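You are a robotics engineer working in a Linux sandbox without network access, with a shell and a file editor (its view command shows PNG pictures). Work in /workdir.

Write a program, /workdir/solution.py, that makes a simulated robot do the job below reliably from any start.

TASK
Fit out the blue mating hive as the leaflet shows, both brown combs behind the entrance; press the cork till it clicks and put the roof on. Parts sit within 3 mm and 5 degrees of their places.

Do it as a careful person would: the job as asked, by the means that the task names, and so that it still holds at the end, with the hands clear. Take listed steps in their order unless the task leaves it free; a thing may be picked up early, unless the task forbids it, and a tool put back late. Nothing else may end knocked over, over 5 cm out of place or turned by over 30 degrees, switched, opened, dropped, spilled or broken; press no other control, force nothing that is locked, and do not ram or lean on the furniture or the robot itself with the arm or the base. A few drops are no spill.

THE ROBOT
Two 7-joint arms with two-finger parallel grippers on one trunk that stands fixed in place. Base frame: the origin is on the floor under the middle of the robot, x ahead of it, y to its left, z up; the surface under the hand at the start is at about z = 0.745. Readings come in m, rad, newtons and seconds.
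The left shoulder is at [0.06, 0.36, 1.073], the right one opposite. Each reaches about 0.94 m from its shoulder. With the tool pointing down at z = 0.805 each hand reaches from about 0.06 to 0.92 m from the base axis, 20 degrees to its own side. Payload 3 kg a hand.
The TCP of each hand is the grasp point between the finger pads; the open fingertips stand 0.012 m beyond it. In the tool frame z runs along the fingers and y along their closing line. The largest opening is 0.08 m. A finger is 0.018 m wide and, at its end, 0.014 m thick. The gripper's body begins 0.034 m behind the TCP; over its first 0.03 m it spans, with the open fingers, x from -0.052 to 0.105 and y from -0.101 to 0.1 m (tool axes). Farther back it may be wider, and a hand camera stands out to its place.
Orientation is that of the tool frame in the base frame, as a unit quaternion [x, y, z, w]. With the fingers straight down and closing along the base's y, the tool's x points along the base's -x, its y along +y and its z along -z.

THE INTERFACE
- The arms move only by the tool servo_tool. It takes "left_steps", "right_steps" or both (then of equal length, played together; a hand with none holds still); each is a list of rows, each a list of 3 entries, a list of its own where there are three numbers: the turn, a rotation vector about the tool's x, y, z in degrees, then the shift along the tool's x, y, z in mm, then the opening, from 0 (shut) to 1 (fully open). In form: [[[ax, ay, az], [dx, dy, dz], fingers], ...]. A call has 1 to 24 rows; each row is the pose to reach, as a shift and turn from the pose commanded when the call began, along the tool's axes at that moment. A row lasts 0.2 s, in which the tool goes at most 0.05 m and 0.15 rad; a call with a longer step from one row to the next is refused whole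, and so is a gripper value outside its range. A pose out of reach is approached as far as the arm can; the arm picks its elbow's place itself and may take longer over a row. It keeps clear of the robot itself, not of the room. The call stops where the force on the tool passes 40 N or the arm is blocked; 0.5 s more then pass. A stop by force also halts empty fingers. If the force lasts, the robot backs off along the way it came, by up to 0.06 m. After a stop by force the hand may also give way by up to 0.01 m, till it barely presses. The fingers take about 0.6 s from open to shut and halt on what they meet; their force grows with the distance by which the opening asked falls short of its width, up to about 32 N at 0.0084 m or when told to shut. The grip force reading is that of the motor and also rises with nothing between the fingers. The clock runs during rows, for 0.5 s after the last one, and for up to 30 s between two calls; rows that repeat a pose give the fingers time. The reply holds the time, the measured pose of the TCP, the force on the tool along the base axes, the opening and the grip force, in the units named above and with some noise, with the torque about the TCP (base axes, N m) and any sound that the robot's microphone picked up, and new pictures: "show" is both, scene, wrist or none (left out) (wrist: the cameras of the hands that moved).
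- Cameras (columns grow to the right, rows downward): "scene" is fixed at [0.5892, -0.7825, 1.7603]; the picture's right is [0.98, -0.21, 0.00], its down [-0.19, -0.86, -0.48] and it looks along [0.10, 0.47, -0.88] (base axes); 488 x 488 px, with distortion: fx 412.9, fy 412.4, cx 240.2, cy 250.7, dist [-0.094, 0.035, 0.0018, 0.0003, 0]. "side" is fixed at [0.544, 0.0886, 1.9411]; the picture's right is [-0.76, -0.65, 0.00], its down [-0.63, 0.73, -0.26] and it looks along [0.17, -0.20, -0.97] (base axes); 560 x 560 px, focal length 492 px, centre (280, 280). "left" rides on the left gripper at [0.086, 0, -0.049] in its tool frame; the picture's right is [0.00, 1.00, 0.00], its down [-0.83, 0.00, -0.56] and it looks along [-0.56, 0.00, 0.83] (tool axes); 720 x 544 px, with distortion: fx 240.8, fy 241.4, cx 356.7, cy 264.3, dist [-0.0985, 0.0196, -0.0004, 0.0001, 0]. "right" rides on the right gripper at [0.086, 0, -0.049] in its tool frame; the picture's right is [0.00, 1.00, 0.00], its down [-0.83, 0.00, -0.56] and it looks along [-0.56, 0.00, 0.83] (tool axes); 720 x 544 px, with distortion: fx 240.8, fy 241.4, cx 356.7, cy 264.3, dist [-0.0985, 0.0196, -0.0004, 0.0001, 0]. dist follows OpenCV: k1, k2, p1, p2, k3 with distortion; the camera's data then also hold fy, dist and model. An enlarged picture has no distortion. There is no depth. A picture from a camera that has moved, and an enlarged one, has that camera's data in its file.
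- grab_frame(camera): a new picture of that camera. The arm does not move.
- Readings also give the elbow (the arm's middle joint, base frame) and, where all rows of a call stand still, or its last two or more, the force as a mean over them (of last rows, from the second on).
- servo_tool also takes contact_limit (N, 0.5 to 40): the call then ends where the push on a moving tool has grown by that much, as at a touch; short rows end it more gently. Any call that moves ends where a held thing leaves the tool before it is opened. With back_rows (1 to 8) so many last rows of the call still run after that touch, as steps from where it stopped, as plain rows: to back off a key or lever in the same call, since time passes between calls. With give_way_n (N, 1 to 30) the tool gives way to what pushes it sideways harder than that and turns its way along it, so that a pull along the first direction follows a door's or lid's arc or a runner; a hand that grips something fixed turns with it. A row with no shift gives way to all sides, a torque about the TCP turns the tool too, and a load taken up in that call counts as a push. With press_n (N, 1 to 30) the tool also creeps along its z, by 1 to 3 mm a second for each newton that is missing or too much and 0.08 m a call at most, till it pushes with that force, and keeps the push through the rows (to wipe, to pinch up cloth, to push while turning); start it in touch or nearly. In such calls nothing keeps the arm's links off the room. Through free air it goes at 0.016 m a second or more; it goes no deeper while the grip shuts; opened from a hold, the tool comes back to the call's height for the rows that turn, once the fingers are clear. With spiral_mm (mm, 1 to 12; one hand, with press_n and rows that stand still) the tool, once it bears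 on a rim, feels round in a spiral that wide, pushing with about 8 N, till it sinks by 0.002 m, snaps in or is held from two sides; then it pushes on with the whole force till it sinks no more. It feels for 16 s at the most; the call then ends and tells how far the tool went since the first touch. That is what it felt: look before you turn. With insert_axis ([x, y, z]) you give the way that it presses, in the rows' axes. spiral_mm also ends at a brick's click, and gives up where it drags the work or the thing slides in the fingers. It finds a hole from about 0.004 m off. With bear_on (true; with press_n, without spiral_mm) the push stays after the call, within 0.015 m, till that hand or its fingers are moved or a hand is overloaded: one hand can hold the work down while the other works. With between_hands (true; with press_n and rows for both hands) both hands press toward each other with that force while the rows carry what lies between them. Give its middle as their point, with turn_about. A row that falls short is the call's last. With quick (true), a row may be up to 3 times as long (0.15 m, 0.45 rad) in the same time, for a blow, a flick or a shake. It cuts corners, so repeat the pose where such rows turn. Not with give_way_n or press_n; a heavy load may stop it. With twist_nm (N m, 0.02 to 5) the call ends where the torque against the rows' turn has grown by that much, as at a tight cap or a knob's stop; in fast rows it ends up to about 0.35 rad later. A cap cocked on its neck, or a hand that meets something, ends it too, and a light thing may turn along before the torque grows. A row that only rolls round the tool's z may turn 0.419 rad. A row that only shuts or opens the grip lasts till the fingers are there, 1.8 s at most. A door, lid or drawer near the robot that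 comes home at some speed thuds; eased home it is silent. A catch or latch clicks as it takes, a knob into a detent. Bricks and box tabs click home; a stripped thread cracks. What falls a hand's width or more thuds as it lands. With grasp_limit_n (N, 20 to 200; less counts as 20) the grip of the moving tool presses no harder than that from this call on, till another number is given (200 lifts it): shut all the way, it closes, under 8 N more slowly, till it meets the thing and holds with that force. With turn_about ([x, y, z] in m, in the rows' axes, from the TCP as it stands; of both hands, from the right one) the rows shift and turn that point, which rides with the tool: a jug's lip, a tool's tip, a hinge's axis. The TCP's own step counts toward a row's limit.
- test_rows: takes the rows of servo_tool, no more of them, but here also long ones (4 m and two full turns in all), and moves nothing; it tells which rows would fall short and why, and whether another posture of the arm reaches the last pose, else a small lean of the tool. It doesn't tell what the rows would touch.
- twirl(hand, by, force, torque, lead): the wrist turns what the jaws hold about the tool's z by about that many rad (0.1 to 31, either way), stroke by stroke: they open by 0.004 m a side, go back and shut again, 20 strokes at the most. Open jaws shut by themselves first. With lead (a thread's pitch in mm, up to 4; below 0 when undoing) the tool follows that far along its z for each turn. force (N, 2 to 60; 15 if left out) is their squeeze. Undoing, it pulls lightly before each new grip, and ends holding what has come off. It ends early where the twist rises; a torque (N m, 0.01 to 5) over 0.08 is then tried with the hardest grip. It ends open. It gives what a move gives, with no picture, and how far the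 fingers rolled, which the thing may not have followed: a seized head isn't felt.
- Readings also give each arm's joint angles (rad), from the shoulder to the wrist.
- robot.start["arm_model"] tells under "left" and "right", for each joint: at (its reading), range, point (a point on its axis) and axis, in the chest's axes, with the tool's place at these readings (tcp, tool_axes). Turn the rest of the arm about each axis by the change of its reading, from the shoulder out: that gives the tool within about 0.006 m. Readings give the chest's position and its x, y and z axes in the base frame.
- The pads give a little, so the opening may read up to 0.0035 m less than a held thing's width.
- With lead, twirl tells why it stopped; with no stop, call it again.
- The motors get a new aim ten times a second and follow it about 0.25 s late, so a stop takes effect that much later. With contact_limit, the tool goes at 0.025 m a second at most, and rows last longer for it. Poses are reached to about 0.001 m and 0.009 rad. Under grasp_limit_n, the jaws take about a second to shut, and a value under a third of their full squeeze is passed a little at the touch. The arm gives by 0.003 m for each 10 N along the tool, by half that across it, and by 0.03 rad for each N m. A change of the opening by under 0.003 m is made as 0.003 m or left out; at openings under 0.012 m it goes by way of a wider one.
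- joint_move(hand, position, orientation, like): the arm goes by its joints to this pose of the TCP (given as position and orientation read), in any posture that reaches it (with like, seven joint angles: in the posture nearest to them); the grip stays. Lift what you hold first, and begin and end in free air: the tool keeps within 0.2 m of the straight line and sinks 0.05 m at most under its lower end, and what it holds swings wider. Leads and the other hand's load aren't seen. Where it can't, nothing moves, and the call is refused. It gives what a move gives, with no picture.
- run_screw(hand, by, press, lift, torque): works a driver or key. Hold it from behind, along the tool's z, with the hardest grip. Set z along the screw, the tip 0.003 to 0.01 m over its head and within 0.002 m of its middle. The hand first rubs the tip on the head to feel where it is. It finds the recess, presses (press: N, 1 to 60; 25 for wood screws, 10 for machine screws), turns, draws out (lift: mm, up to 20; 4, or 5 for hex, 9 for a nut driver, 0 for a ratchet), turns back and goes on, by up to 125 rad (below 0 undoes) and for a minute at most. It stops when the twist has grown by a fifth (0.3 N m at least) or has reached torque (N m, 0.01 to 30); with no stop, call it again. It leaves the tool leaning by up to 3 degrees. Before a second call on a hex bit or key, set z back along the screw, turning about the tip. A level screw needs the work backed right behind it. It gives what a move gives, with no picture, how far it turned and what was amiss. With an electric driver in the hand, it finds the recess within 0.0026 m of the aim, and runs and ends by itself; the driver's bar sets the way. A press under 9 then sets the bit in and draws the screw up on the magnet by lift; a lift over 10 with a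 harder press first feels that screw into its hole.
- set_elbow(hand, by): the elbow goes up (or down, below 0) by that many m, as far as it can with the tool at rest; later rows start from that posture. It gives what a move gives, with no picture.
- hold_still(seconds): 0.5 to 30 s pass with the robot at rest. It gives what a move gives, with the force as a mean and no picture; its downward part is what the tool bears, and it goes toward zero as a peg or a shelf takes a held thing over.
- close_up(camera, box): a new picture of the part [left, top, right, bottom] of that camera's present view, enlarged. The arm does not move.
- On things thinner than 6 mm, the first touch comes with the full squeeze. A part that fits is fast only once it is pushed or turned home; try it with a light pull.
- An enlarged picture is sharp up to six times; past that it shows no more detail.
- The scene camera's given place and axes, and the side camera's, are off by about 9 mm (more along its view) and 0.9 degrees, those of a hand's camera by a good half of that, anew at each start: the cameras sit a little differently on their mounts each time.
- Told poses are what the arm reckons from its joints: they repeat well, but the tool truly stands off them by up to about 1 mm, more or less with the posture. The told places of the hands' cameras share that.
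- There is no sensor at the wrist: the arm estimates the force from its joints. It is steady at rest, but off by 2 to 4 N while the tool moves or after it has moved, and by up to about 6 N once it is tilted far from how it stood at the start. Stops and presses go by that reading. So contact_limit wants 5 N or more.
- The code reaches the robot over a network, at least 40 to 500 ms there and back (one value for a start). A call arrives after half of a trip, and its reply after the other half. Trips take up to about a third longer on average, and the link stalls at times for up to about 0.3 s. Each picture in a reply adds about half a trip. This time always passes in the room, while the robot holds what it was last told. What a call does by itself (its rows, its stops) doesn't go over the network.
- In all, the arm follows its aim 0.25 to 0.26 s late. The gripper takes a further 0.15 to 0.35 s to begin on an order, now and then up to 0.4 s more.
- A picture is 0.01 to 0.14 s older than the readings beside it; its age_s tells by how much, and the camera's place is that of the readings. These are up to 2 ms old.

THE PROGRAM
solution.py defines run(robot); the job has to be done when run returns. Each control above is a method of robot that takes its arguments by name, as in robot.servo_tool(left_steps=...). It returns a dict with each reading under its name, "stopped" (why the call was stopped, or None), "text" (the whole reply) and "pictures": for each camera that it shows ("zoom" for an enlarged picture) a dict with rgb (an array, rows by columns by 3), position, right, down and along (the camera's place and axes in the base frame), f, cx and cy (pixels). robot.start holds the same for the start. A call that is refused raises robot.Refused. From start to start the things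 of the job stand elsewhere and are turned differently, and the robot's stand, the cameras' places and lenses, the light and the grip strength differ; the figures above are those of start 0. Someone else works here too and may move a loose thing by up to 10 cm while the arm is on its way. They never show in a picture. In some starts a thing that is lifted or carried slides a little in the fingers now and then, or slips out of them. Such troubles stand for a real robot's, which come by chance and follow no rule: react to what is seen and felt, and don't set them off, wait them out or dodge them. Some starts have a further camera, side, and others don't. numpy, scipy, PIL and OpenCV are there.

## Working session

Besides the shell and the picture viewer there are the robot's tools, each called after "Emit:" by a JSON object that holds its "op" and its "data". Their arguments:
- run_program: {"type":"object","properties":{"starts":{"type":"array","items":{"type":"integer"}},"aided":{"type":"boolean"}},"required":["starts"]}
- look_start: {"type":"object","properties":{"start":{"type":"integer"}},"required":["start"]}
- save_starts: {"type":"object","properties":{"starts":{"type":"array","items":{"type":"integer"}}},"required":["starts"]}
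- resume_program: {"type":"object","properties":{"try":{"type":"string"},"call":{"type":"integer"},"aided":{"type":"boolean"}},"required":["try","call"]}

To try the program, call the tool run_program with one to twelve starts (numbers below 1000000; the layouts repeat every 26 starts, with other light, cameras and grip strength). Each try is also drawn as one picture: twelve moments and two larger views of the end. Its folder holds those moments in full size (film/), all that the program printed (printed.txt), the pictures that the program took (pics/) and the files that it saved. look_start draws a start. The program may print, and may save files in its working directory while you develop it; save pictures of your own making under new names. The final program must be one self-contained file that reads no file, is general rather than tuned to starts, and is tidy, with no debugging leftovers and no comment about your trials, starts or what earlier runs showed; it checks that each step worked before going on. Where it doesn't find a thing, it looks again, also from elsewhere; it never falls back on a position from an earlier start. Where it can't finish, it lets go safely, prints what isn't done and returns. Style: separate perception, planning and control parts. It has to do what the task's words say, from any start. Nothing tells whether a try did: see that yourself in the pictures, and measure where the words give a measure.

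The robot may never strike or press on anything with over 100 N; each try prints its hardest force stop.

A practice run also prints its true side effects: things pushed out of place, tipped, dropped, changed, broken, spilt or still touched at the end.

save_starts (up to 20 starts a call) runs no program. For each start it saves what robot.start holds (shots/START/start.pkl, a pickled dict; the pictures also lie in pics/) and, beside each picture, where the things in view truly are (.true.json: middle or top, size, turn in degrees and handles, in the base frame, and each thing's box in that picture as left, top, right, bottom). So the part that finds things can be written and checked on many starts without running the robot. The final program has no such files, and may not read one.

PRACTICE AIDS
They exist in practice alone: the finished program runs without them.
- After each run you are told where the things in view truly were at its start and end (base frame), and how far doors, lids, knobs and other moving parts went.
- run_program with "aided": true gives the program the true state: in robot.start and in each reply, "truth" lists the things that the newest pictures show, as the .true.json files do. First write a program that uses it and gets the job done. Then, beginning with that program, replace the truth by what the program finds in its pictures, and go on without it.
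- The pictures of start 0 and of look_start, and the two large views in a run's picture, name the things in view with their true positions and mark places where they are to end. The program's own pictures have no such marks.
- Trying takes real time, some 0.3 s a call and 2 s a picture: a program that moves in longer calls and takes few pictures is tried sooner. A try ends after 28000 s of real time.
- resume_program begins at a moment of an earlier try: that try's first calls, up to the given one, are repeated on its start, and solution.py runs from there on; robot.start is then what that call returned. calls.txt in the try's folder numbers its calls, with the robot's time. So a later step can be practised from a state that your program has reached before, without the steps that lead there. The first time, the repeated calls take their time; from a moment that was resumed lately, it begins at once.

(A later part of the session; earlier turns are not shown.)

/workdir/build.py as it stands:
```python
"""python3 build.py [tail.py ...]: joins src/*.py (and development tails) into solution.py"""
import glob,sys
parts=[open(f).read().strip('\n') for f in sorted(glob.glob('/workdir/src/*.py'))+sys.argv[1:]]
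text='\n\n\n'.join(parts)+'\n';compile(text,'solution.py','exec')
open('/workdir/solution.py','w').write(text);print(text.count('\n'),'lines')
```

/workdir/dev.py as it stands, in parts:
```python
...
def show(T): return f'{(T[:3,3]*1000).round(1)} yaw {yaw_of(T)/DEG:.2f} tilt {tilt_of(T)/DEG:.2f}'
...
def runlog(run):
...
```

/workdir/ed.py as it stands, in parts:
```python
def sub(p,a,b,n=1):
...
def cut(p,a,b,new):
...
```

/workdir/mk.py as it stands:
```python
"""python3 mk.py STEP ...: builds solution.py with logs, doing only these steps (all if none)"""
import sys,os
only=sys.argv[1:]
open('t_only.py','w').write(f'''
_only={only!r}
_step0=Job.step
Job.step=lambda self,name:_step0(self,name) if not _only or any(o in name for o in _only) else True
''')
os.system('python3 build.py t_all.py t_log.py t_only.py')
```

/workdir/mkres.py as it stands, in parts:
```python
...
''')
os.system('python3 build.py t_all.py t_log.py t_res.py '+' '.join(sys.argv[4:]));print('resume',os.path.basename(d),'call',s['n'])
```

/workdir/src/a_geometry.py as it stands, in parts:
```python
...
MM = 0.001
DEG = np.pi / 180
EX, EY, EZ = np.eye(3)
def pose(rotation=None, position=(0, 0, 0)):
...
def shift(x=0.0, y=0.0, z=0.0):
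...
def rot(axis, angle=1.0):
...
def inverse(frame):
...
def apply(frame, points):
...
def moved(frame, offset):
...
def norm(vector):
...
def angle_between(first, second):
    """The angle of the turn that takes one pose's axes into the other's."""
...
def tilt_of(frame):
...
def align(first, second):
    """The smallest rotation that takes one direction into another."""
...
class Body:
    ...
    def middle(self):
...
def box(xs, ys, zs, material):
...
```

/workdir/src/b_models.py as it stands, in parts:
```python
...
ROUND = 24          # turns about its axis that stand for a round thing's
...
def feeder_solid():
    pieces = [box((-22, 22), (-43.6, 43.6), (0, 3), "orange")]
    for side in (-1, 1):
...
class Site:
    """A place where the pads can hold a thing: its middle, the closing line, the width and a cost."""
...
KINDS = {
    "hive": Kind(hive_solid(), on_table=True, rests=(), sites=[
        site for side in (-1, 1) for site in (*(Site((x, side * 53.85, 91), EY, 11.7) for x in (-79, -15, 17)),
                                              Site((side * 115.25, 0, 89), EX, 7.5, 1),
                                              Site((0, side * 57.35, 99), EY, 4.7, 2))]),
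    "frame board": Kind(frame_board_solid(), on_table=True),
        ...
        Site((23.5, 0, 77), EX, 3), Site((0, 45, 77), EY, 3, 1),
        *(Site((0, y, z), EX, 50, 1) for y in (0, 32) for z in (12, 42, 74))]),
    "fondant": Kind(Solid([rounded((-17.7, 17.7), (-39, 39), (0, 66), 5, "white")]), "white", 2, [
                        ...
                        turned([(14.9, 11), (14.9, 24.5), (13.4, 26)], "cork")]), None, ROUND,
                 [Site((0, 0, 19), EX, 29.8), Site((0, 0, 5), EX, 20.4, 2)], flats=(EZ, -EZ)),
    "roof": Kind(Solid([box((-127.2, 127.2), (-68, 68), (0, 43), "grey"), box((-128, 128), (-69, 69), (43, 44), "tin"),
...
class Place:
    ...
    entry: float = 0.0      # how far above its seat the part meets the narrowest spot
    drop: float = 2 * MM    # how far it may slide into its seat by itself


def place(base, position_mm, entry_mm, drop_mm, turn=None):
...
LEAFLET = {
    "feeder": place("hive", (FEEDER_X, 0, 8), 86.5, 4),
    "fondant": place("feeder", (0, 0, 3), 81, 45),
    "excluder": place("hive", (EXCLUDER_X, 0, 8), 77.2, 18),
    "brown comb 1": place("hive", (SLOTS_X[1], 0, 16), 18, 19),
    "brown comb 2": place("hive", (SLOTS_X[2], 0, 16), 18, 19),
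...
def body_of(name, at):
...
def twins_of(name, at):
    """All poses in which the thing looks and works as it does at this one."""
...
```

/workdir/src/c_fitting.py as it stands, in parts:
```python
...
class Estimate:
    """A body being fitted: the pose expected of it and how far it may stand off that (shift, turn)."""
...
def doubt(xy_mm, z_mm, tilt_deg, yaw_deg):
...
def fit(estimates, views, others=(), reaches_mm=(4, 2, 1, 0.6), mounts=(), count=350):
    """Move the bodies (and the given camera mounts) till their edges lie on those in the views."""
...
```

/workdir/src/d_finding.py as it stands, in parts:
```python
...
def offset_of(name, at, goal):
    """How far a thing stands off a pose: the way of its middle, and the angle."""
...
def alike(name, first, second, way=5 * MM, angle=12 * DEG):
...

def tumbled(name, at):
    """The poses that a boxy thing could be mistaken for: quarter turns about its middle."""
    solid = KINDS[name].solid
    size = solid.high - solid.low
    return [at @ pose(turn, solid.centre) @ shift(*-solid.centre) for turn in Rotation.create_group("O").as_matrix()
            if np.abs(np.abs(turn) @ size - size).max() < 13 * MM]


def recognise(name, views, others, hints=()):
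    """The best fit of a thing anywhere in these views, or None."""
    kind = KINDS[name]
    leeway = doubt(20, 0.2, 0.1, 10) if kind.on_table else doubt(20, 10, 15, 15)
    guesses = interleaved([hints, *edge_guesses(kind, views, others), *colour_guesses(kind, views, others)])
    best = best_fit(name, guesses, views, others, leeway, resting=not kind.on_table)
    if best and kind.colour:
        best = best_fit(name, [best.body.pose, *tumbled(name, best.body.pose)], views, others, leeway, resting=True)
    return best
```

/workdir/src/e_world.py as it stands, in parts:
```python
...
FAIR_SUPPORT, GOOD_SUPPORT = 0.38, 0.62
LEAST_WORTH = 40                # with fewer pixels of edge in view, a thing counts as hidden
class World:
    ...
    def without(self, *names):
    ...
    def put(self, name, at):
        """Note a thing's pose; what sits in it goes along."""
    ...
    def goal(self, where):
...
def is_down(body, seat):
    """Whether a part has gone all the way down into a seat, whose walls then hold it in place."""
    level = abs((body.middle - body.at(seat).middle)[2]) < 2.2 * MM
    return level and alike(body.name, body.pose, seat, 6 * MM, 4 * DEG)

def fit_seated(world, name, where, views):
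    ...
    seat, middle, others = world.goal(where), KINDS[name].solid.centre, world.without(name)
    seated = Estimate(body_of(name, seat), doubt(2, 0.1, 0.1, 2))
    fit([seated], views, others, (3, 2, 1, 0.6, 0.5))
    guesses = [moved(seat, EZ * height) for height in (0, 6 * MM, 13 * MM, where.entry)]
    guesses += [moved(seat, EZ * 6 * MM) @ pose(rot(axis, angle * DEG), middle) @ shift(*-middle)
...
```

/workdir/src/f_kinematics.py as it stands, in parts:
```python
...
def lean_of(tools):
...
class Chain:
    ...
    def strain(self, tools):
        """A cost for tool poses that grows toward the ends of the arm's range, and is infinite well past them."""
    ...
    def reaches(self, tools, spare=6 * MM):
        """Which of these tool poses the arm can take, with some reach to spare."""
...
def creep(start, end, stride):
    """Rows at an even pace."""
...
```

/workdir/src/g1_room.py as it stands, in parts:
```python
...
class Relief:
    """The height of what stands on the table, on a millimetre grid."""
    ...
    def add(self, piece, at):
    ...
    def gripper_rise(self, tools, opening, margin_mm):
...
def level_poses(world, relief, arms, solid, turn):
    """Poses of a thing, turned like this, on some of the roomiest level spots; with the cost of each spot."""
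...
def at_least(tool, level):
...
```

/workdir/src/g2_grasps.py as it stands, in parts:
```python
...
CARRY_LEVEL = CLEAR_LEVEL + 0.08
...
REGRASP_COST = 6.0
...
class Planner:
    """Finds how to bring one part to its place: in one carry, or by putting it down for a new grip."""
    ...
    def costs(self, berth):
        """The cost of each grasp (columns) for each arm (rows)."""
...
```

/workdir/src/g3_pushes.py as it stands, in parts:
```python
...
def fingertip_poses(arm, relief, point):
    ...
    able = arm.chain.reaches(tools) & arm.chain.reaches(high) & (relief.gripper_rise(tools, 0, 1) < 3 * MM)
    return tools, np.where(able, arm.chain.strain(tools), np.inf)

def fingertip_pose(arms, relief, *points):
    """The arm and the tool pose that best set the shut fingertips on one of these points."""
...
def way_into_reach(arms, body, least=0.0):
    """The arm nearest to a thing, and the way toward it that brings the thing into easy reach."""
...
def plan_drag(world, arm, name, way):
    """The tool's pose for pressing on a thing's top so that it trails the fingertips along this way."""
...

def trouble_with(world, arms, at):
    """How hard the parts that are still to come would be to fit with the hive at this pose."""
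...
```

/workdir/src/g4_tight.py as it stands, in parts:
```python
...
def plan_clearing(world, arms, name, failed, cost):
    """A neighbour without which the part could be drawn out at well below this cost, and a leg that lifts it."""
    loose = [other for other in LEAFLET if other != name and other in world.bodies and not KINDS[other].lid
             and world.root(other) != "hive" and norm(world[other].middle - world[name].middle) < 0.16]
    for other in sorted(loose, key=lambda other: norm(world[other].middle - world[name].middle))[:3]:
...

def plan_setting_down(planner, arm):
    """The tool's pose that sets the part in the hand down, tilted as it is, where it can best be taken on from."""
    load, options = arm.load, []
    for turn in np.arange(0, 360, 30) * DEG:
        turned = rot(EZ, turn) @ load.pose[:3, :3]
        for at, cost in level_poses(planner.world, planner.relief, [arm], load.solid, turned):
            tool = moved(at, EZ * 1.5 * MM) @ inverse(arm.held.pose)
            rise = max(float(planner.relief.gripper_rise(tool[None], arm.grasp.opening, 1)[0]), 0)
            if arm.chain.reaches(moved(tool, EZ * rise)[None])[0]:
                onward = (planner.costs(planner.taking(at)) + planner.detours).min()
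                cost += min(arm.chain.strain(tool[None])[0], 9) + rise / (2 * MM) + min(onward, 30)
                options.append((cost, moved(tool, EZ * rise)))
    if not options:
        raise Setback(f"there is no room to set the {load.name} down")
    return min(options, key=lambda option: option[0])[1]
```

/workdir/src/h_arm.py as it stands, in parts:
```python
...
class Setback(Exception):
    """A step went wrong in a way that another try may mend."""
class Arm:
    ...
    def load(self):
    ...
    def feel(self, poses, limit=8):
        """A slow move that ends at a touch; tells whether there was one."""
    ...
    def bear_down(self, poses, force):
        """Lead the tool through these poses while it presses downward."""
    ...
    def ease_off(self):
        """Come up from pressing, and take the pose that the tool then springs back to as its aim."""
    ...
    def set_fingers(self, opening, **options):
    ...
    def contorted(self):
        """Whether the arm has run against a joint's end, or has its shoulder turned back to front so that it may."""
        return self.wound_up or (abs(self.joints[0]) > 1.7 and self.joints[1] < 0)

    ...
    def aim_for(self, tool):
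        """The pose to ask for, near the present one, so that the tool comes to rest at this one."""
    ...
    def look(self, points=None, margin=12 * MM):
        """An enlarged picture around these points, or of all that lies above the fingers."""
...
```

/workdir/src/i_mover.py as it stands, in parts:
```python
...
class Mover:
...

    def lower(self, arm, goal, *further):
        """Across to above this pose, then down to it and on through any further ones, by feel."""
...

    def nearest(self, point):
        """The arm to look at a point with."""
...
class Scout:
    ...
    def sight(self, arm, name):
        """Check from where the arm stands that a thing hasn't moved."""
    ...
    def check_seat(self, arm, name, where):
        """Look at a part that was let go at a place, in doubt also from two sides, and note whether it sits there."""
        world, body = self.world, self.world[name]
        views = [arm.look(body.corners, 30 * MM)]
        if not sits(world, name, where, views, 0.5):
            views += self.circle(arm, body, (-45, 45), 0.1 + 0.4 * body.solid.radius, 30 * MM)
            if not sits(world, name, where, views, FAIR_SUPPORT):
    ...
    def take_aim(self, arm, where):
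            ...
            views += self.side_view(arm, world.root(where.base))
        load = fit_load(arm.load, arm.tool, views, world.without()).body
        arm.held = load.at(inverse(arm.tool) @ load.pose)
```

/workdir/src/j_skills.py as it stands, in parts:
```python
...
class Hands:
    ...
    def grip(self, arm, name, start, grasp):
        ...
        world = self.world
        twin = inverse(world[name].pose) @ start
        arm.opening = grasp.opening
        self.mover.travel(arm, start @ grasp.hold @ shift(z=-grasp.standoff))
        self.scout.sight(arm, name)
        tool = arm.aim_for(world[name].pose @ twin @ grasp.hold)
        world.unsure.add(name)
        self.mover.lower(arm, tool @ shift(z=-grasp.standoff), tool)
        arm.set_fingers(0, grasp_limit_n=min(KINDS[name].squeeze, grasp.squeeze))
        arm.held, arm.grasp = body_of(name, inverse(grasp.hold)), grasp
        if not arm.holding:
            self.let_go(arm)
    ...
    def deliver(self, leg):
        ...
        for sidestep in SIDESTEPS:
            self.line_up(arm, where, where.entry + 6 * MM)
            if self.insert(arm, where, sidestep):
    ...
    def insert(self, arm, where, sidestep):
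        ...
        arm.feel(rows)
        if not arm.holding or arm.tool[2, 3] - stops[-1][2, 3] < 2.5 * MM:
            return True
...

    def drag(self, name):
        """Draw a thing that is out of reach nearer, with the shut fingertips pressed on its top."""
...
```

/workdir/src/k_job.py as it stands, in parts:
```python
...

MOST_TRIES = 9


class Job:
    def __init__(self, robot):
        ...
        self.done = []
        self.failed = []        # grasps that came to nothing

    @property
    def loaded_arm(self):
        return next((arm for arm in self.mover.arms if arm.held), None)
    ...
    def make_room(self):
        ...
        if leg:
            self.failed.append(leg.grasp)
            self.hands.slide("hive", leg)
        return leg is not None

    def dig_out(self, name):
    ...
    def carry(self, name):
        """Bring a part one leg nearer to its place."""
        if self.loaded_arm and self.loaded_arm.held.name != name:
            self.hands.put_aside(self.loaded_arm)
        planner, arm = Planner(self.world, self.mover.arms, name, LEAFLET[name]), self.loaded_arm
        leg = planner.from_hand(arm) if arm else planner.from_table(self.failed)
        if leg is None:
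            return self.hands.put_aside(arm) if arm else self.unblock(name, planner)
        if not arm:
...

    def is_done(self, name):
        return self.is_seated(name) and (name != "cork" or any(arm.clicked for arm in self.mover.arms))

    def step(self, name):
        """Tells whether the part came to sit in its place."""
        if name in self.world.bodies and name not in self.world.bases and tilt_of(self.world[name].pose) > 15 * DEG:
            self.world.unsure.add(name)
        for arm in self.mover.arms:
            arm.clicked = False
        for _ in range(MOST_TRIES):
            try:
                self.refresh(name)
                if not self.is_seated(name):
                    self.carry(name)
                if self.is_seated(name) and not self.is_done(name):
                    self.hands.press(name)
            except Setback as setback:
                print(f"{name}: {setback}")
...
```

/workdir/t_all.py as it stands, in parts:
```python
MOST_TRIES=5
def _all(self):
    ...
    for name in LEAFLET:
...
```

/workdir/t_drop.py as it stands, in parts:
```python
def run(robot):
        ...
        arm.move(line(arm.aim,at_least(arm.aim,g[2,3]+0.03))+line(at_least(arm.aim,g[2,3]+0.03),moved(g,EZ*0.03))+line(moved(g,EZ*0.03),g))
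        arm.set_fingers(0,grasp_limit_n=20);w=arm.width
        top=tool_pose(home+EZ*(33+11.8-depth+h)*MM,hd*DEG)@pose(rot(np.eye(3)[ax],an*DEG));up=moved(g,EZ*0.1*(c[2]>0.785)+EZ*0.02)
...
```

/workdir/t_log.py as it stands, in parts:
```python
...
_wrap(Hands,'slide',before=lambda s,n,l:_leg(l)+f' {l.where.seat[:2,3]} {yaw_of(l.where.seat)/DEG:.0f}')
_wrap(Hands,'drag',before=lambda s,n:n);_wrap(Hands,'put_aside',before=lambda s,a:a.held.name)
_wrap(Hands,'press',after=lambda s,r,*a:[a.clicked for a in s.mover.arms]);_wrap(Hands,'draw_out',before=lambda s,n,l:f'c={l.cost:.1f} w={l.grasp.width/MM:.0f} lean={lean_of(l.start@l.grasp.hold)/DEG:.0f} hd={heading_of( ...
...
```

```bash
cd /workdir && cat t12.py ed.py; ls v/*.pkl; python3 - <<'E'
from dev import *
for s in range(13):
    print(s,' | '.join(f"{t['name'].split()[-1]} {t['centre'][0]:.2f},{t['centre'][1]:.2f},{t['centre'][2]:.3f} t{t['tilt']}" for t in truth(s) if t['name'] in ('hive feeder','bee fondant','feed hole cork','queen excluder','entrance gate','queen cell holder') or (t['tilt']>5)))
E
```

```text
"""offline planning of the awkward parts, with the hive at a given good place"""
from t8 import *
def settle(w,n):
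    T=w[n].pose
    if n=='gate' and T[2,1]>0.8: w.put(n,set_down(w[n].solid,pose(align(T[:3,:3]@KINDS[n].rests[2],EZ)@T[:3,:3],T[:3,3]),TABLE))
def simulate(w,arms,n,pl):
    for rep in range(5):
        t=time.time();P=Planner(w,arms,n,pl);l=P.from_table([])
        if l is None:
            if not np.isfinite(P.endings.min()): print('  ',n,'NO ENDING');return
            l=plan_drawing_out(w,arms,n,[])
            c=l.cost if l else np.inf;cl=plan_clearing(w,arms,n,[],c) if c>4 else None
            if cl:
                o,l=cl;a=l.arm;a.held=body_of(o,inverse(l.grasp.hold));a.grasp=l.grasp;a.tool=l.start@l.grasp.hold;w.take(o)
                tool=plan_setting_down(Planner(w,arms,o,LEAFLET[o]),a);w.put(o,moved(tool@a.held.pose,-1.5*MM*EZ));a.held=None
                print('  ',n,f'{c:.1f} CLEAR',o,show(w[o].pose),f'{time.time()-t:.1f}s',flush=True);continue
            if l is None: print('  ',n,'STUCK',f'{time.time()-t:.1f}s',flush=True);return
            a=l.arm;a.held=body_of(n,inverse(l.grasp.hold));a.grasp=l.grasp;a.tool=l.start@l.grasp.hold;w.take(n)
            tool=plan_setting_down(Planner(w,arms,n,pl),a);w.put(n,tool@a.held.pose);a.held=None;settle(w,n)
            print('  ',n,'DRAW',showleg(replace(l,where=pl)),'->',show(w[n].pose),f'{time.time()-t:.1f}s',flush=True);continue
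        print('  ',n,showleg(l),f'endlean {lean_of(w.goal(l.where)@l.grasp.hold)/DEG:.0f} '+(show(l.where.seat) if not l.where.base else ''),f'{time.time()-t:.1f}s',flush=True)
        if l.where.base==pl.base:return
        w.put(n,w.goal(l.where))
        if l.where.base: w.bases[n]=l.where.base
        else: w.bases.pop(n,None);settle(w,n)
if __name__=='__main__':
  for s in map(int,sys.argv[1:]):
    w=world_of(s);arms=fake_arms(s);f=f'v/hm{s}.pkl'
    if not os.path.exists(f):
        l=plan_hive_move(w,arms,[]);pickle.dump(l.where.seat if l else w['hive'].pose,open(f,'wb'))
    w.put('hive',pickle.load(open(f,'rb')));print('==',s,show(w['hive'].pose))
    for n,pl in LEAFLET.items():
        if n in('gate','cell holder','feeder','fondant','cork') and n in w.bodies and n not in w.bases: simulate(w,arms,n,pl)
        w.put(n,w.goal(pl));w.bases[n]=pl.base
def sub(p,a,b,n=1):
    p=p if '/' in p or p.startswith(('t_','dev')) else __import__('glob').glob(f'/workdir/src/{p}_*.py')[0]
    s=open(p).read();assert s.count(a)>=1,(p,a);open(p,'w').write(s.replace(a,b) if n==0 else s.replace(a,b,n))
def cut(p,a,b,new):
    p=p if '/' in p or p.startswith(('t_','dev')) else __import__('glob').glob(f'/workdir/src/{p}_*.py')[0]
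    s=open(p).read();i=s.index(a);j=s.index(b,i+1) if b else len(s);open(p,'w').write(s[:i]+new+s[j:])
v/cal0.pkl
v/cal1.pkl
v/cal10.pkl
v/cal2.pkl
v/cal3.pkl
v/cal4.pkl
v/cal5.pkl
v/cal7.pkl
v/cal8.pkl
v/cal9.pkl
v/col0.pkl
v/col1.pkl
v/col10.pkl
v/col2.pkl
v/col3.pkl
v/col4.pkl
v/col5.pkl
v/col7.pkl
v/col8.pkl
v/col9.pkl
v/hm0.pkl
v/hm1.pkl
v/hm10.pkl
v/hm2.pkl
v/hm3.pkl
v/hm4.pkl
v/hm5.pkl
v/hm7.pkl
v/hm8.pkl
v/hm9.pkl
v/w0.pkl
v/w1.pkl
v/w10.pkl
v/w12.pkl
v/w2.pkl
v/w3.pkl
v/w4.pkl
v/w5.pkl
v/w7.pkl
v/w8.pkl
v/w9.pkl
0 excluder 0.80,-0.32,0.799 t0 | feeder 0.66,-0.65,0.770 t90 | fondant 0.67,-0.44,0.790 t0 | gate 0.59,-0.31,0.751 t66 | holder 0.66,-0.39,0.780 t0 | cork 0.69,-0.33,0.794 t0
1 excluder 0.80,-0.43,0.799 t0 | feeder 0.62,-0.66,0.799 t0 | fondant 0.66,-0.56,0.790 t0 | gate 0.61,-0.46,0.782 t4 | holder 0.64,-0.52,0.766 t74 | cork 0.69,-0.43,0.794 t0
2 excluder 0.79,-0.42,0.799 t0 | feeder 0.65,-0.63,0.799 t0 | fondant 0.65,-0.55,0.790 t0 | gate 0.56,-0.40,0.758 t90 | holder 0.71,-0.50,0.784 t4 | cork 0.68,-0.42,0.794 t0
3 excluder 0.80,-0.39,0.799 t0 | feeder 0.66,-0.60,0.799 t0 | fondant 0.65,-0.49,0.790 t0 | gate 0.62,-0.34,0.757 t47 | holder 0.66,-0.43,0.780 t0 | cork 0.69,-0.39,0.794 t0
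4 excluder 0.80,-0.43,0.799 t0 | feeder 0.66,-0.65,0.799 t0 | fondant 0.64,-0.57,0.790 t0 | gate 0.61,-0.44,0.783 t3 | holder 0.69,-0.49,0.784 t0 | roof 0.91,0.13,0.786 t7 | cork 0.69,-0.43,0.794 t0
5 excluder 0.78,-0.38,0.799 t0 | feeder 0.66,-0.61,0.799 t0 | fondant 0.65,-0.53,0.790 t0 | gate 0.57,-0.45,0.754 t82 | cover 0.64,0.19,0.765 t10 | holder 0.67,-0.45,0.784 t0 | cork 0.67,-0.40,0.794 t0
6 excluder 0.84,-0.33,0.799 t0 | feeder 0.67,-0.55,0.799 t0 | fondant 0.71,-0.47,0.790 t0 | gate 0.63,-0.34,0.758 t90 | cover 0.70,0.19,0.767 t7 | holder 0.76,-0.55,0.780 t0 | cork 0.73,-0.34,0.794 t0
7 excluder 0.83,-0.39,0.799 t0 | feeder 0.72,-0.64,0.799 t0 | fondant 0.70,-0.53,0.790 t0 | gate 0.65,-0.43,0.782 t4 | holder 0.76,-0.49,0.766 t74 | cork 0.72,-0.40,0.794 t0
8 excluder 0.84,-0.33,0.799 t1 | feeder 0.73,-0.56,0.799 t0 | fondant 0.68,-0.46,0.790 t0 | gate 0.63,-0.39,0.754 t82 | holder 0.78,-0.43,0.766 t74 | cork 0.73,-0.34,0.794 t0
9 excluder 0.79,-0.32,0.799 t0 | feeder 0.67,-0.57,0.799 t0 | fondant 0.66,-0.46,0.790 t0 | gate 0.63,-0.41,0.762 t64 | holder 0.69,-0.38,0.784 t0 | cork 0.68,-0.33,0.794 t0
10 excluder 0.84,-0.33,0.799 t1 | feeder 0.70,-0.58,0.799 t0 | fondant 0.70,-0.47,0.790 t0 | gate 0.66,-0.36,0.782 t4 | cover 0.69,0.27,0.766 t7 | holder 0.73,-0.39,0.784 t0 | cork 0.73,-0.34,0.794 t0
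11 excluder 0.84,-0.31,0.799 t0 | feeder 0.77,-0.54,0.799 t0 | fondant 0.72,-0.46,0.790 t0 | gate 0.62,-0.34,0.750 t64 | holder 0.71,-0.42,0.766 t74 | cork 0.74,-0.33,0.794 t0
12 excluder 0.83,-0.33,0.799 t0 | feeder 0.70,-0.55,0.799 t0 | fondant 0.70,-0.47,0.790 t0 | gate 0.65,-0.37,0.782 t4 | cover 0.71,0.18,0.767 t7 | holder 0.72,-0.39,0.784 t0 | cork 0.72,-0.34,0.794 t0
```

```bash
cd /workdir && python3 - <<'E'
import pickle,numpy as np
np.set_printoptions(suppress=True,linewidth=200,precision=2)
J=pickle.load(open('runs/019_start8/joints.pkl','rb'))
from scipy.spatial.transform import Rotation as R
st=pickle.load(open('shots/8/start.pkl','rb'));print(np.array(st['arm_model']['right']['range']).T)
last=None
for n,c,t,a in J:
    x=a[1];q=np.array(x[2])
    if (last is None or np.abs(q-last)[[0,1,2,4]].max()>0.6) :
        M=R.from_quat(x[1]).as_matrix()
        print(n,c[:5],np.array(x[0]),'lean %.0f'%np.degrees(np.arccos(-M[2,2])),q,'elb',np.array(x[3]));last=q
E
grep -h "\] load" runs/01[2-9]*/printed.txt | awk '{n=$4; s=$5; if ($5 !~ /\//) {n=$4" "$5; s=$6; if ($6 !~ /\//) s=$7}; split(s,a,"/"); v[n]=v[n]" "a[1]} END {for (k in v) print k, v[k]}'
```

```text
[[-2.86 -1.73 -2.86  0.1  -2.86 -0.58 -3.65]
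 [ 2.86  1.73  2.86  3.04  2.86  3.12  2.08]]
1 servo [ 0.3  -0.7   1.08] lean 0 [-0.95 -0.4  -0.01  2.45 -0.    1.08 -0.96] elb [ 0.03 -0.32  1.4 ]
6 servo [ 0.68 -0.15  1.06] lean 0 [-0.3   0.45  0.75  1.64 -0.32  1.19  0.52] elb [ 0.26 -0.36  1.33]
18 servo [ 0.62 -0.62  1.11] lean 0 [-1.12  0.24  0.76  1.72 -0.17  1.24 -0.32] elb [ 0.17 -0.46  1.36]
26 servo [ 0.77 -0.14  0.89] lean 0 [-0.24  1.02  0.83  1.26 -0.75  1.18 -1.24] elb [ 0.36 -0.37  1.19]
38 servo [ 0.75 -0.56  0.89] lean 0 [-0.85  0.92  0.79  1.42 -0.69  1.1  -1.59] elb [ 0.29 -0.54  1.22]
43 servo [0.69 0.   0.96] lean 1 [ 0.06  0.79  0.65  1.34 -0.48  1.18  0.81] elb [ 0.33 -0.29  1.25]
54 servo [ 0.68 -0.46  0.89] lean 1 [-0.8   0.58  0.69  1.91 -0.48  0.84 -0.28] elb [ 0.25 -0.48  1.3 ]
59 servo [0.69 0.02 0.94] lean 0 [ 0.11  0.85  0.65  1.28 -0.52  1.18  0.84] elb [ 0.33 -0.28  1.23]
85 servo [ 0.83 -0.56  0.89] lean 15 [-0.66  0.97  0.59  1.27 -0.55  0.79 -0.01] elb [ 0.33 -0.51  1.19]
148 servo [ 0.69 -0.06  0.86] lean 15 [-0.03  0.72  0.55  1.76 -0.82  0.64  1.05] elb [ 0.32 -0.33  1.26]
156 servo [ 0.83 -0.51  0.89] lean 15 [-0.64  0.95  0.61  1.32 -0.59  0.78  0.07] elb [ 0.33 -0.5   1.2 ]
167 servo [ 0.69 -0.03  0.86] lean 15 [ 0.01  0.78  0.57  1.68 -0.84  0.7   1.08] elb [ 0.33 -0.31  1.25]
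175 servo [ 0.65 -0.42  0.89] lean 0 [-0.65  0.46  0.57  2.04 -0.36  0.75  0.98] elb [ 0.25 -0.45  1.33]
188 servo [ 0.7  -0.53  0.79] lean 29 [-1.    1.15  0.86  1.46 -0.4   1.11 -0.88] elb [ 0.28 -0.59  1.15]
228 servo [ 0.46 -0.33  0.97] lean 45 [-2.16  0.78  1.86  2.96 -0.19  0.11 -1.02] elb [ 0.01 -0.57  1.31]
241 servo [ 0.8  -0.46  0.89] lean 0 [-0.38  0.86  0.36  1.29 -0.3   1.05  0.9 ] elb [ 0.34 -0.44  1.22]
260 servo [ 0.75 -0.44  0.89] lean 36 [-0.92  0.78  0.77  1.89 -1.48  0.24 -2.21] elb [ 0.27 -0.54  1.26]
271 servo [ 0.82 -0.28  0.9 ] lean 8 [-0.35  0.92  0.66  1.32 -0.65  0.97  0.23] elb [ 0.35 -0.41  1.21]
282 servo [0.74 0.13 0.9 ] lean 26 [ 0.27  1.04  0.54  1.17 -0.59  0.62  1.4 ] elb [ 0.35 -0.24  1.17]
292 servo [ 0.62 -0.62  1.11] lean 0 [-0.86  0.21  0.47  1.72 -0.1   1.24 -0.37] elb [ 0.18 -0.44  1.37]
306 servo [ 0.62 -0.45  0.97] lean 45 [-1.07  0.39  0.76  2.03  0.6   1.05 -2.09] elb [ 0.19 -0.49  1.34]
314 servo [ 0.72 -0.25  0.89] lean 15 [-0.31  0.59  0.48  1.84 -0.03  0.67 -1.21] elb [ 0.3 -0.4  1.3]
342 servo [0.69 0.03 0.91] lean 15 [ 0.33  0.8   0.38  1.38 -0.62  1.04 -1.43] elb [ 0.32 -0.24  1.24]
366 servo [ 0.72 -0.22  0.9 ] lean 22 [0.06 0.72 0.09 1.42 0.26 1.26 0.54] elb [ 0.33 -0.34  1.26]
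429 servo [ 0.46 -0.33  0.97] lean 45 [ 0.07 -0.37 -0.08  2.83  1.37  0.56 -2.06] elb [ 0.02 -0.37  1.4 ]
437 servo [ 0.62 -0.62  1.11] lean 0 [-0.35  0.18 -0.09  1.72  0.02  1.24 -0.44] elb [ 0.19 -0.42  1.37]
feeder  0.46 0.62 0.65 0.60
gate  0.51 0.56 0.82 0.79 0.64 0.47 0.64 0.63 0.77 0.58 0.55 0.55 0.55 0.58
cork  0.86 0.60 0.64 0.60 0.65 0.56 0.47 0.51 0.46 0.56 0.87 0.87 0.48 0.48 0.52 0.53 0.52 0.50 0.49 0.52 0.51 0.52 0.60
excluder  0.71 0.62 0.73 0.67 0.83 0.70
roof  0.64 0.81 0.63
cell holder  0.67 0.59 0.64 0.82 0.80 0.81 0.81 0.75 0.84 0.79 0.79 0.71 0.63 0.74 0.67 0.70
fondant  0.68 0.65 0.59
inner cover  0.83 0.66 0.71 0.77
yellow frame  0.50 0.37 0.56 0.50 0.51 0.45 0.69 0.51 0.67 0.62 0.67 0.50 0.62 0.46 0.56 0.50 0.55 0.56
brown comb  0.48 0.56 0.50 0.48 0.65 0.65 0.60 0.65 0.63 0.44 0.56 0.65
```

```bash
cd /workdir && python3 - <<'E'
from ed import *
# models
sub('b','box((-22, 22), (-43.6, 43.6), (0, 3), "orange")','box((-22, 22), (-43.6, 43.6), (0, 4), "orange")')
sub('b','''        *(Site((0, y, z), EX, 50, 1) for y in (0, 32) for z in (12, 42, 74))]),''','''        *(Site((0, y, z), EX, 50, 1) for y in (0, 32) for z in (12, 42, 74))], rests=(EZ, EY)),''')
sub('b','''[Site((0, 0, 19), EX, 29.8), Site((0, 0, 5), EX, 20.4, 2)], flats=(EZ, -EZ)),''','''[Site((0, 0, 19), EX, 29.8), Site((0, 0, 5), EX, 20.4, 2)], rests=(EZ, EX), flats=(EZ, -EZ)),''')
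sub('b','''    drop: float = 2 * MM    # how far it may slide into its seat by itself
''','''    drop: float = 2 * MM    # how far it may slide into its seat by itself
    roomy: bool = False     # the seat's walls don't centre the part
''')
sub('b','place("feeder", (0, 0, 3), 81, 45),','replace(place("feeder", (0, 0, 4), 80, 45), roomy=True),')
# finding
cut('d','def tumbled(','def recognise(','''def tumbled(name, at):
    """The poses that a squat thing could be mistaken for: turned over about its middle."""
    solid = KINDS[name].solid
    size = solid.high - solid.low
    if KINDS[name].spins == ROUND:
        ups = [EZ, -EZ, *(rot(EZ, yaw) @ EX for yaw in np.arange(12) * np.pi / 6)]
        turns = [at[:3, :3].T @ align(EZ, up) for up in ups]
    else:
        turns = Rotation.create_group("O").as_matrix()
        turns = turns[np.abs(np.abs(turns) @ size - size).max(1) < 13 * MM]
    return [at @ pose(turn, solid.centre) @ shift(*-solid.centre) for turn in turns]


''')
sub('d','    if best and kind.colour:\n','    if best and not (kind.on_table or kind.lid):\n')
# world
sub('e','return level and alike(body.name, body.pose, seat, 6 * MM, 4 * DEG)','''upright_in_it = tilt_of(inverse(seat) @ body.pose) % np.pi < 4 * DEG or alike(body.name, body.pose, seat, 1, 4 * DEG)
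    return level and upright_in_it and alike(body.name, body.pose, seat, 8 * MM, 9 * DEG)''')
sub('e','''upright_in_it = tilt_of(inverse(seat) @ body.pose) % np.pi < 4 * DEG or alike(body.name, body.pose, seat, 1, 4 * DEG)
    return level and upright_in_it and''','''plumb = abs(body.pose[:3, 2] @ seat[:3, 2]) > np.cos(4 * DEG)
    return level and plumb and''')
sub('e','''    seated = Estimate(body_of(name, seat), doubt(2, 0.1, 0.1, 2))
    fit([seated], views, others, (3, 2, 1, 0.6, 0.5))
''','''    offsets = itertools.product((-3, 0, 3), repeat=2) if where.roomy else [(0, 0)]
    fits = [Estimate(body_of(name, seat @ shift(x * MM, y * MM)), doubt(2, 0.1, 0.1, 2)) for x, y in offsets]
    for estimate in fits:
        fit([estimate], views, others, (3, 2, 1, 0.6, 0.5))
    seated = max(fits, key=lambda estimate: estimate.found_worth)
''')
# pushes
sub('g3','''    return tools, np.where(able, arm.chain.strain(tools), np.inf)''','''    tight = relief.gripper_rise(tools, 0, 6) > 5 * MM
    return tools, np.where(able, arm.chain.strain(tools) + 2 * tight, np.inf)''')
sub('g3','def trouble_with(','''def plan_centring(world, name):
    """A spot on a seated part's top and the way to slide it, if the part lies off the middle of its seat."""
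    body, seat = world[name], world.goal(LEAFLET[name])
    way, angle = offset_of(name, body.pose, seat)
    if way < 1.7 * MM and angle < 3 * DEG:
        return None
    now = min(twins_of(name, body.pose), key=lambda twin: angle_between(twin, seat))
    spots = body.solid.high * [(0, share, 1) for share in ((-0.6, 0.6) if angle > 2.5 * DEG else (0,))]
    ways = (apply(seat, spots) - apply(now, spots)) * (1, 1, 0)
    best = np.linalg.norm(ways, axis=1).argmax()
    return apply(now, spots[best]), ways[best]


def trouble_with(''')
# tight
sub('g4','''and not KINDS[other].lid
             and world.root''','''and not KINDS[other].lid and KINDS[other].rests
             and world.root''')
cut('g4','def plan_setting_down(',None,'''def plan_setting_down(planner, arm):
    """The tool's pose that sets the part in the hand down, tilted as it is, where it can best be taken on from."""
    load, options, rated = arm.load, [], []
    for turn in np.arange(0, 360, 30) * DEG:
        turned = rot(EZ, turn) @ load.pose[:3, :3]
        for at, cost in level_poses(planner.world, planner.relief, [arm], load.solid, turned):
            tool = moved(at, EZ * 1.5 * MM) @ inverse(arm.held.pose)
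            rise = max(float(planner.relief.gripper_rise(tool[None], arm.grasp.opening, 1)[0]), 0)
            cost += min(arm.chain.strain(tool[None])[0], 9) + rise / (2 * MM)
            options.append((cost, at, moved(tool, EZ * rise)))
    for cost, at, tool in sorted(options, key=lambda option: option[0]):
        if arm.chain.reaches(np.array([tool, at_least(tool, CARRY_LEVEL)])).all():
            taking = planner.costs(planner.taking(at))
            if (taking + planner.endings).min() < REGRASP_COST:
                return tool
            rated.append((cost + min((taking + planner.detours).min(), 30), tool))
    if not rated:
        raise Setback(f"there is no room to set the {load.name} down")
    return min(rated, key=lambda option: option[0])[1]
''')
sub('h','return self.wound_up or (abs(self.joints[0]) > 1.7 and self.joints[1] < 0)','return self.wound_up or (abs(self.joints[0]) > 1.7 and self.joints[1] < 0) or abs(self.joints[4]) > 2.2')
sub('h','''"""Whether the arm has run against a joint's end, or has its shoulder turned back to front so that it may."""''','''"""Whether the arm has run against a joint's end, or has its shoulder or forearm turned so that it may."""''')
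# mover
cut('i','    def lower(self, arm, goal, *further):','    def nearest(','''    def lower(self, arm, goal):
        """Across to above this pose, then down to it."""
        self.grope(arm, [at_least(goal, arm.aim[2, 3]), goal], 5 * MM)

    def grope(self, arm, stops, stride):
        """Through these poses by feel."""
        if arm.feel([row for start, end in zip([arm.aim, *stops], stops) for row in creep(start, end, stride)]):
            raise Setback(f"the {arm.side} hand touched something on its way down")

''')
sub('i','''        load = fit_load(arm.load, arm.tool, views, world.without()).body
        arm.held = load.at(inverse(arm.tool) @ load.pose)''','''        found = fit_load(arm.load, arm.tool, views, world.without())
        if found.expected_worth > LEAST_WORTH and found.support < 0.7 * FAIR_SUPPORT:
            raise Setback(f"the {load.name} does not show in the fingers as it was taken")
        arm.held = load.at(inverse(arm.tool) @ found.body.pose)''')
# skills
cut('j','        self.scout.sight(arm, name)\n        tool = arm.aim_for','        arm.set_fingers(0,','''        self.scout.sight(arm, name)
        world.unsure.add(name)
        self.mover.lower(arm, arm.aim_for(world[name].pose @ hold) @ shift(z=-grasp.standoff))
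        self.scout.sight(arm, name)
        tool = arm.aim_for(world[name].pose @ hold)
        self.mover.grope(arm, [tool @ shift(z=-grasp.standoff), tool], 3.5 * MM)
''')
sub('j','        twin = inverse(world[name].pose) @ start\n','        hold = inverse(world[name].pose) @ start @ grasp.hold\n')
sub('j','self.line_up(arm, where, where.entry + 6 * MM)','self.line_up(arm, where, max(where.entry, self.release_height(arm, where)) + 6 * MM)')
sub('j','arm.tool[2, 3] - stops[-1][2, 3] < 2.5 * MM:','arm.tool[2, 3] - stops[-1][2, 3] < (2.5 if where.base else 8) * MM:')
cut('j','    def drag(self, name):',None,'''    def stroke(self, arm, tool, name, way, force):
        """Draw a thing along this way with the shut fingertips pressed on its top, as at this pose."""
        if self.touch(arm, tool, name):
            self.world.unsure.add(name)
            for share in (0, 0.5, 0.5) if norm(way) > 20 * MM else (0, 1):
                rows = creep(arm.aim, moved(arm.aim, share * way), min(norm(way) / 5, 3 * MM))
                arm.bear_down(rows + rows[-1:] * 2, force)
            self.world.put(name, moved(self.world[name].pose, way))
            arm.ease_off()
        self.mover.rise(arm)

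    def drag(self, name):
        """Draw a thing that is out of reach nearer."""
        arm, way = way_into_reach(self.mover.arms, self.world[name], 25 * MM)
        self.stroke(arm, plan_drag(self.world, arm, name, way), name, way, 8)
        self.world.unsure.add(name)

    def centre(self, name):
        """Slide a part to the middle of its seat; tells whether it is there."""
        for _ in range(4):
            stroke = plan_centring(self.world, name)
            if stroke is None:
                return True
            arm, tool = fingertip_pose(self.mover.arms, Relief(self.world.without()), stroke[0] + stroke[1] / 2)
            self.stroke(arm, tool, name, stroke[1], 5)
            self.scout.check_seat(arm, name, LEAFLET[name])
        return False
''')
sub('i','''        views = [arm.look(body.corners, 30 * MM)]
        if not sits''','''        views = [arm.look(body.corners, 30 * MM)]
        world.unsure.discard(name)
        if not sits''')
E
grep -n "lower(" src/*.py
```

```text
src/i_mover.py:55:    def lower(self, arm, goal):
src/j_skills.py:22:        self.mover.lower(arm, arm.aim_for(world[name].pose @ hold) @ shift(z=-grasp.standoff))
src/j_skills.py:84:            self.mover.lower(arm, goal)
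src/j_skills.py:133:        self.mover.lower(arm, moved(tool, EZ * 6 * MM))
```

```bash
cd /workdir && python3 - <<'E'
from ed import *
cut('j','    def centre(self, name):',None,'''    def centre(self, name):
        """Slide a part toward the middle of its seat."""
        spot, way = plan_centring(self.world, name)
        arm, tool = fingertip_pose(self.mover.arms, Relief(self.world.without()), spot + way / 2)
        self.stroke(arm, moved(tool, -way / 2), name, way, 5)
        self.scout.check_seat(arm, name, LEAFLET[name])
''')
sub('k','MOST_TRIES = 9\n','MOST_TRIES = 12\nMOST_NUDGES = 4\n')
sub('k','''        self.failed = []        # grasps that came to nothing
''','''        self.failed = []        # grasps that came to nothing
        self.fumbles = 0        # setbacks with the present grip
        self.nudges = 0
''')
sub('k','''        if self.loaded_arm and self.loaded_arm.held.name != name:
            self.hands.put_aside(self.loaded_arm)
        planner, arm = Planner(self.world, self.mover.arms, name, LEAFLET[name]), self.loaded_arm
''','''        planner, arm = Planner(self.world, self.mover.arms, name, LEAFLET[name]), self.loaded_arm
        if arm and (arm.held.name != name or (self.fumbles >= 2 and KINDS[name].rests)):
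            return self.hands.put_aside(arm)
''')
sub('k','''            self.failed.append(leg.grasp)
            self.hands.pick(name, leg)
''','''            self.failed.append(leg.grasp)
            self.fumbles = 0
            self.hands.pick(name, leg)
''')
sub('k','''            self.mover.rise(arm)

    def is_seated''','''            self.fumbles += arm.held is not None
            self.mover.rise(arm)

    def is_seated''')
cut('k','    def is_done(self, name):','    def step(','''    def is_done(self, name):
        if not self.is_seated(name):
            return False
        if LEAFLET[name].roomy:
            return self.nudges >= MOST_NUDGES or plan_centring(self.world, name) is None
        return name != "cork" or any(arm.clicked for arm in self.mover.arms)

    def bring_home(self, name):
        """Centre a seated part that has play, or press it in."""
        if LEAFLET[name].roomy:
            self.nudges += 1
            self.hands.centre(name)
        else:
            self.hands.press(name)

''')
sub('k','''                if self.is_seated(name) and not self.is_done(name):
                    self.hands.press(name)
''','''                elif not self.is_done(name):
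                    self.bring_home(name)
''')
sub('t_all.py','MOST_TRIES=5','MOST_TRIES=7')
sub('t_log.py',"_wrap(Hands,'drag'","_wrap(Hands,'stroke',before=lambda s,a,t,n,w,f:f'{n} {w/MM} lean {lean_of(t)/DEG:.0f}');_wrap(Hands,'drag'")
E
cat > t18.py <<'E'
from dev import *
V,ms=runlog('019')
for ns in ((322,324),(333,335)):
    views=[V[n] for n in ns];w=views[-1].world;t=time.time()
    s=locate(w,'cork',views);print(s,show(w['cork'].pose),w['cork'].middle,time.time()-t,[(x['centre'],x['tilt']) for x in views[-1].truth['feed hole cork']])
for run,n in (('019',67),('018',75),('012',55)):
    V,ms=runlog(run);v=V[n];w=v.world;t=time.time()
    e=fit_seated(w,'fondant',LEAFLET['fondant'],[v]);print(run,e.support,e.body.middle,v.truth['bee fondant'][0]['centre'] if v.truth else '',time.time()-t)
    w.put('fondant',e.body.pose);print(is_down(e.body,w.goal(LEAFLET['fondant'])),plan_centring(w,'fondant'))
E
python3 t18.py
```

```text
0.9294353412023135 [ 770.1 -210.8  760.4] yaw -0.33 tilt 90.66 [ 0.782 -0.205  0.76 ] 1.380096435546875 [([0.782, -0.205, 0.76], 90)]
0.7768050143161536 [ 773.6 -205.8  757.2] yaw -16.53 tilt 83.06 [ 0.786 -0.202  0.759] 1.4787287712097168 [([0.785, -0.203, 0.76], 90)]
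019 0.34738490104140407 [0.689 0.029 0.789] [0.689, 0.03, 0.79] 0.669121503829956
True (array([0.689, 0.029, 0.822]), array([ 0.005, -0.004, -0.   ]))
018 0.3828146634989544 [ 0.836 -0.126  0.789] [0.836, -0.126, 0.79] 0.6086301803588867
True (array([ 0.836, -0.126,  0.822]), array([-0.003,  0.004, -0.   ]))
012 0.38138044810282545 [ 0.703 -0.242  0.79 ] [0.703, -0.243, 0.79] 0.650343656539917
True (array([ 0.703, -0.242,  0.823]), array([0.005, 0.001, 0.   ]))
```

```bash
cd /workdir && python3 mk.py
```

```text
2771 lines
```

Emit:
{"op": "run_program", "data": {"starts": [0,7], "aided": true}}

```text
start 0: the program ran to its end; ended at 1023 s after 432 calls; force stops 0; side effects: none; picture: runs/026_start0/film.png
truly, at the start (base frame, m): mating hive body middle [0.718, -0.041, 0.795], turned 115.0 degrees; yellow foundation frame middle [0.807, -0.416, 0.804], turned -87.0 degrees; brown comb frame middle [0.815, -0.545, 0.804], turned -87.0 degrees; brown comb frame middle [0.805, -0.373, 0.804], turned -87.0 degrees; yellow foundation frame middle [0.81, -0.459, 0.804], turned -87.0 degrees; yellow foundation frame middle [0.812, -0.502, 0.804], turned -87.0 degrees; queen excluder middle [0.802, -0.32, 0.799], turned -87.0 degrees; hive feeder middle [0.663, -0.651, 0.77], turned 127.0 degrees; bee fondant middle [0.668, -0.441, 0.79], turned -93.0 degrees; entrance gate middle [0.594, -0.309, 0.751], turned -9.0 degrees; inner cover middle [0.72, 0.27, 0.767], turned -90.0 degrees; queen cell holder middle [0.658, -0.39, 0.78], turned -64.0 degrees; hive roof middle [0.87, 0.27, 0.788], turned -90.0 degrees; feed hole cork middle [0.692, -0.332, 0.794], turned -87.0 degrees; frame board middle [0.744, -0.439, 0.79], turned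 -87.0 degrees; hive roof board middle [0.8, 0.27, 0.751], turned -90.0 degrees
truly, at the end (base frame, m): mating hive body middle [0.715, -0.043, 0.795], turned 114.0 degrees; yellow foundation frame middle [0.743, -0.135, 0.799], turned -65.0 degrees; brown comb frame middle [0.73, -0.105, 0.799], turned -66.0 degrees; brown comb frame middle [0.718, -0.076, 0.799], turned -66.0 degrees; yellow foundation frame middle [0.954, -0.188, 0.753], turned 120.0 degrees; yellow foundation frame middle [0.69, -0.018, 0.799], turned -66.0 degrees; queen excluder middle [0.683, -0.001, 0.795], turned -66.0 degrees; hive feeder middle [0.67, 0.028, 0.795], turned -67.0 degrees; bee fondant middle [0.67, 0.029, 0.79], turned -66.0 degrees; entrance gate middle [0.788, -0.061, 0.779], turned 114.0 degrees; inner cover middle [0.703, -0.05, 0.849], turned 115.0 degrees; queen cell holder middle [0.723, -0.093, 0.837], turned -47.0 degrees; hive roof middle [0.703, -0.05, 0.862], turned -66.0 degrees; feed hole cork middle [0.668, 0.027, 0.847], turned -54.0 degrees; frame board middle [0.744, -0.439, 0.79], turned -87.0 degrees











































































































































































































































































































































































































































































































































































































































































































































































































































































































































































































































































































































































































































































































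








































































































































































































































































































































































































































































































































































































































































































































































































































































































































































































































































































































































































































































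[432 1649s] end

start 7: the program ran to its end; ended at 710 s after 311 calls; force stops 0; side effects: none; picture: runs/026_start7/film.png
truly, at the start (base frame, m): mating hive body middle [0.801, -0.195, 0.795], turned 21.0 degrees; yellow foundation frame middle [0.838, -0.483, 0.804], turned -87.0 degrees; brown comb frame middle [0.845, -0.612, 0.804], turned -87.0 degrees; brown comb frame middle [0.836, -0.44, 0.804], turned -87.0 degrees; yellow foundation frame middle [0.841, -0.526, 0.804], turned -87.0 degrees; yellow foundation frame middle [0.843, -0.569, 0.804], turned -87.0 degrees; queen excluder middle [0.833, -0.387, 0.799], turned -87.0 degrees; hive feeder middle [0.717, -0.637, 0.799], turned 98.0 degrees; bee fondant middle [0.704, -0.529, 0.79], turned -87.0 degrees; entrance gate middle [0.653, -0.429, 0.782], turned -87.0 degrees; inner cover middle [0.703, 0.061, 0.765], turned 67.0 degrees; queen cell holder middle [0.757, -0.492, 0.766], turned -161.0 degrees; hive roof middle [0.932, 0.149, 0.788], turned -77.0 degrees; feed hole cork middle [0.724, -0.398, 0.794], turned -87.0 degrees; hive roof board middle [0.85, 0.22, 0.751], turned -90.0 degrees; frame board middle [0.775, -0.505, 0.79], turned -87.0 degrees
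truly, at the end (base frame, m): mating hive body middle [0.747, -0.221, 0.795], turned -24.0 degrees; yellow foundation frame middle [0.666, -0.171, 0.799], turned -24.0 degrees; brown comb frame middle [0.724, -0.197, 0.799], turned -24.0 degrees; brown comb frame middle [0.695, -0.184, 0.799], turned -24.0 degrees; yellow foundation frame middle [0.753, -0.21, 0.799], turned -24.0 degrees; yellow foundation frame middle [0.783, -0.224, 0.799], turned -25.0 degrees; queen excluder middle [0.8, -0.232, 0.795], turned -24.0 degrees; hive feeder middle [0.829, -0.245, 0.795], turned 156.0 degrees; bee fondant middle [0.828, -0.244, 0.79], turned -25.0 degrees; entrance gate middle [0.68, -0.256, 0.779], turned -24.0 degrees; inner cover middle [0.753, -0.21, 0.849], turned -24.0 degrees; queen cell holder middle [0.757, -0.492, 0.766], turned -161.0 degrees; hive roof middle [0.753, -0.208, 0.862], turned -24.0 degrees; feed hole cork middle [0.83, -0.245, 0.847], turned -74.0 degrees; frame board middle [0.775, -0.505, 0.79], turned -87.0 degrees























































































































































































































































































































































































































































































































































































































































































































































































































































































































































































































































































































































































































































































































































































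




























































































































































































































































































































































































































































































































































































































































































































































































































































































































































































































































































































































































[311 1425s] end
```

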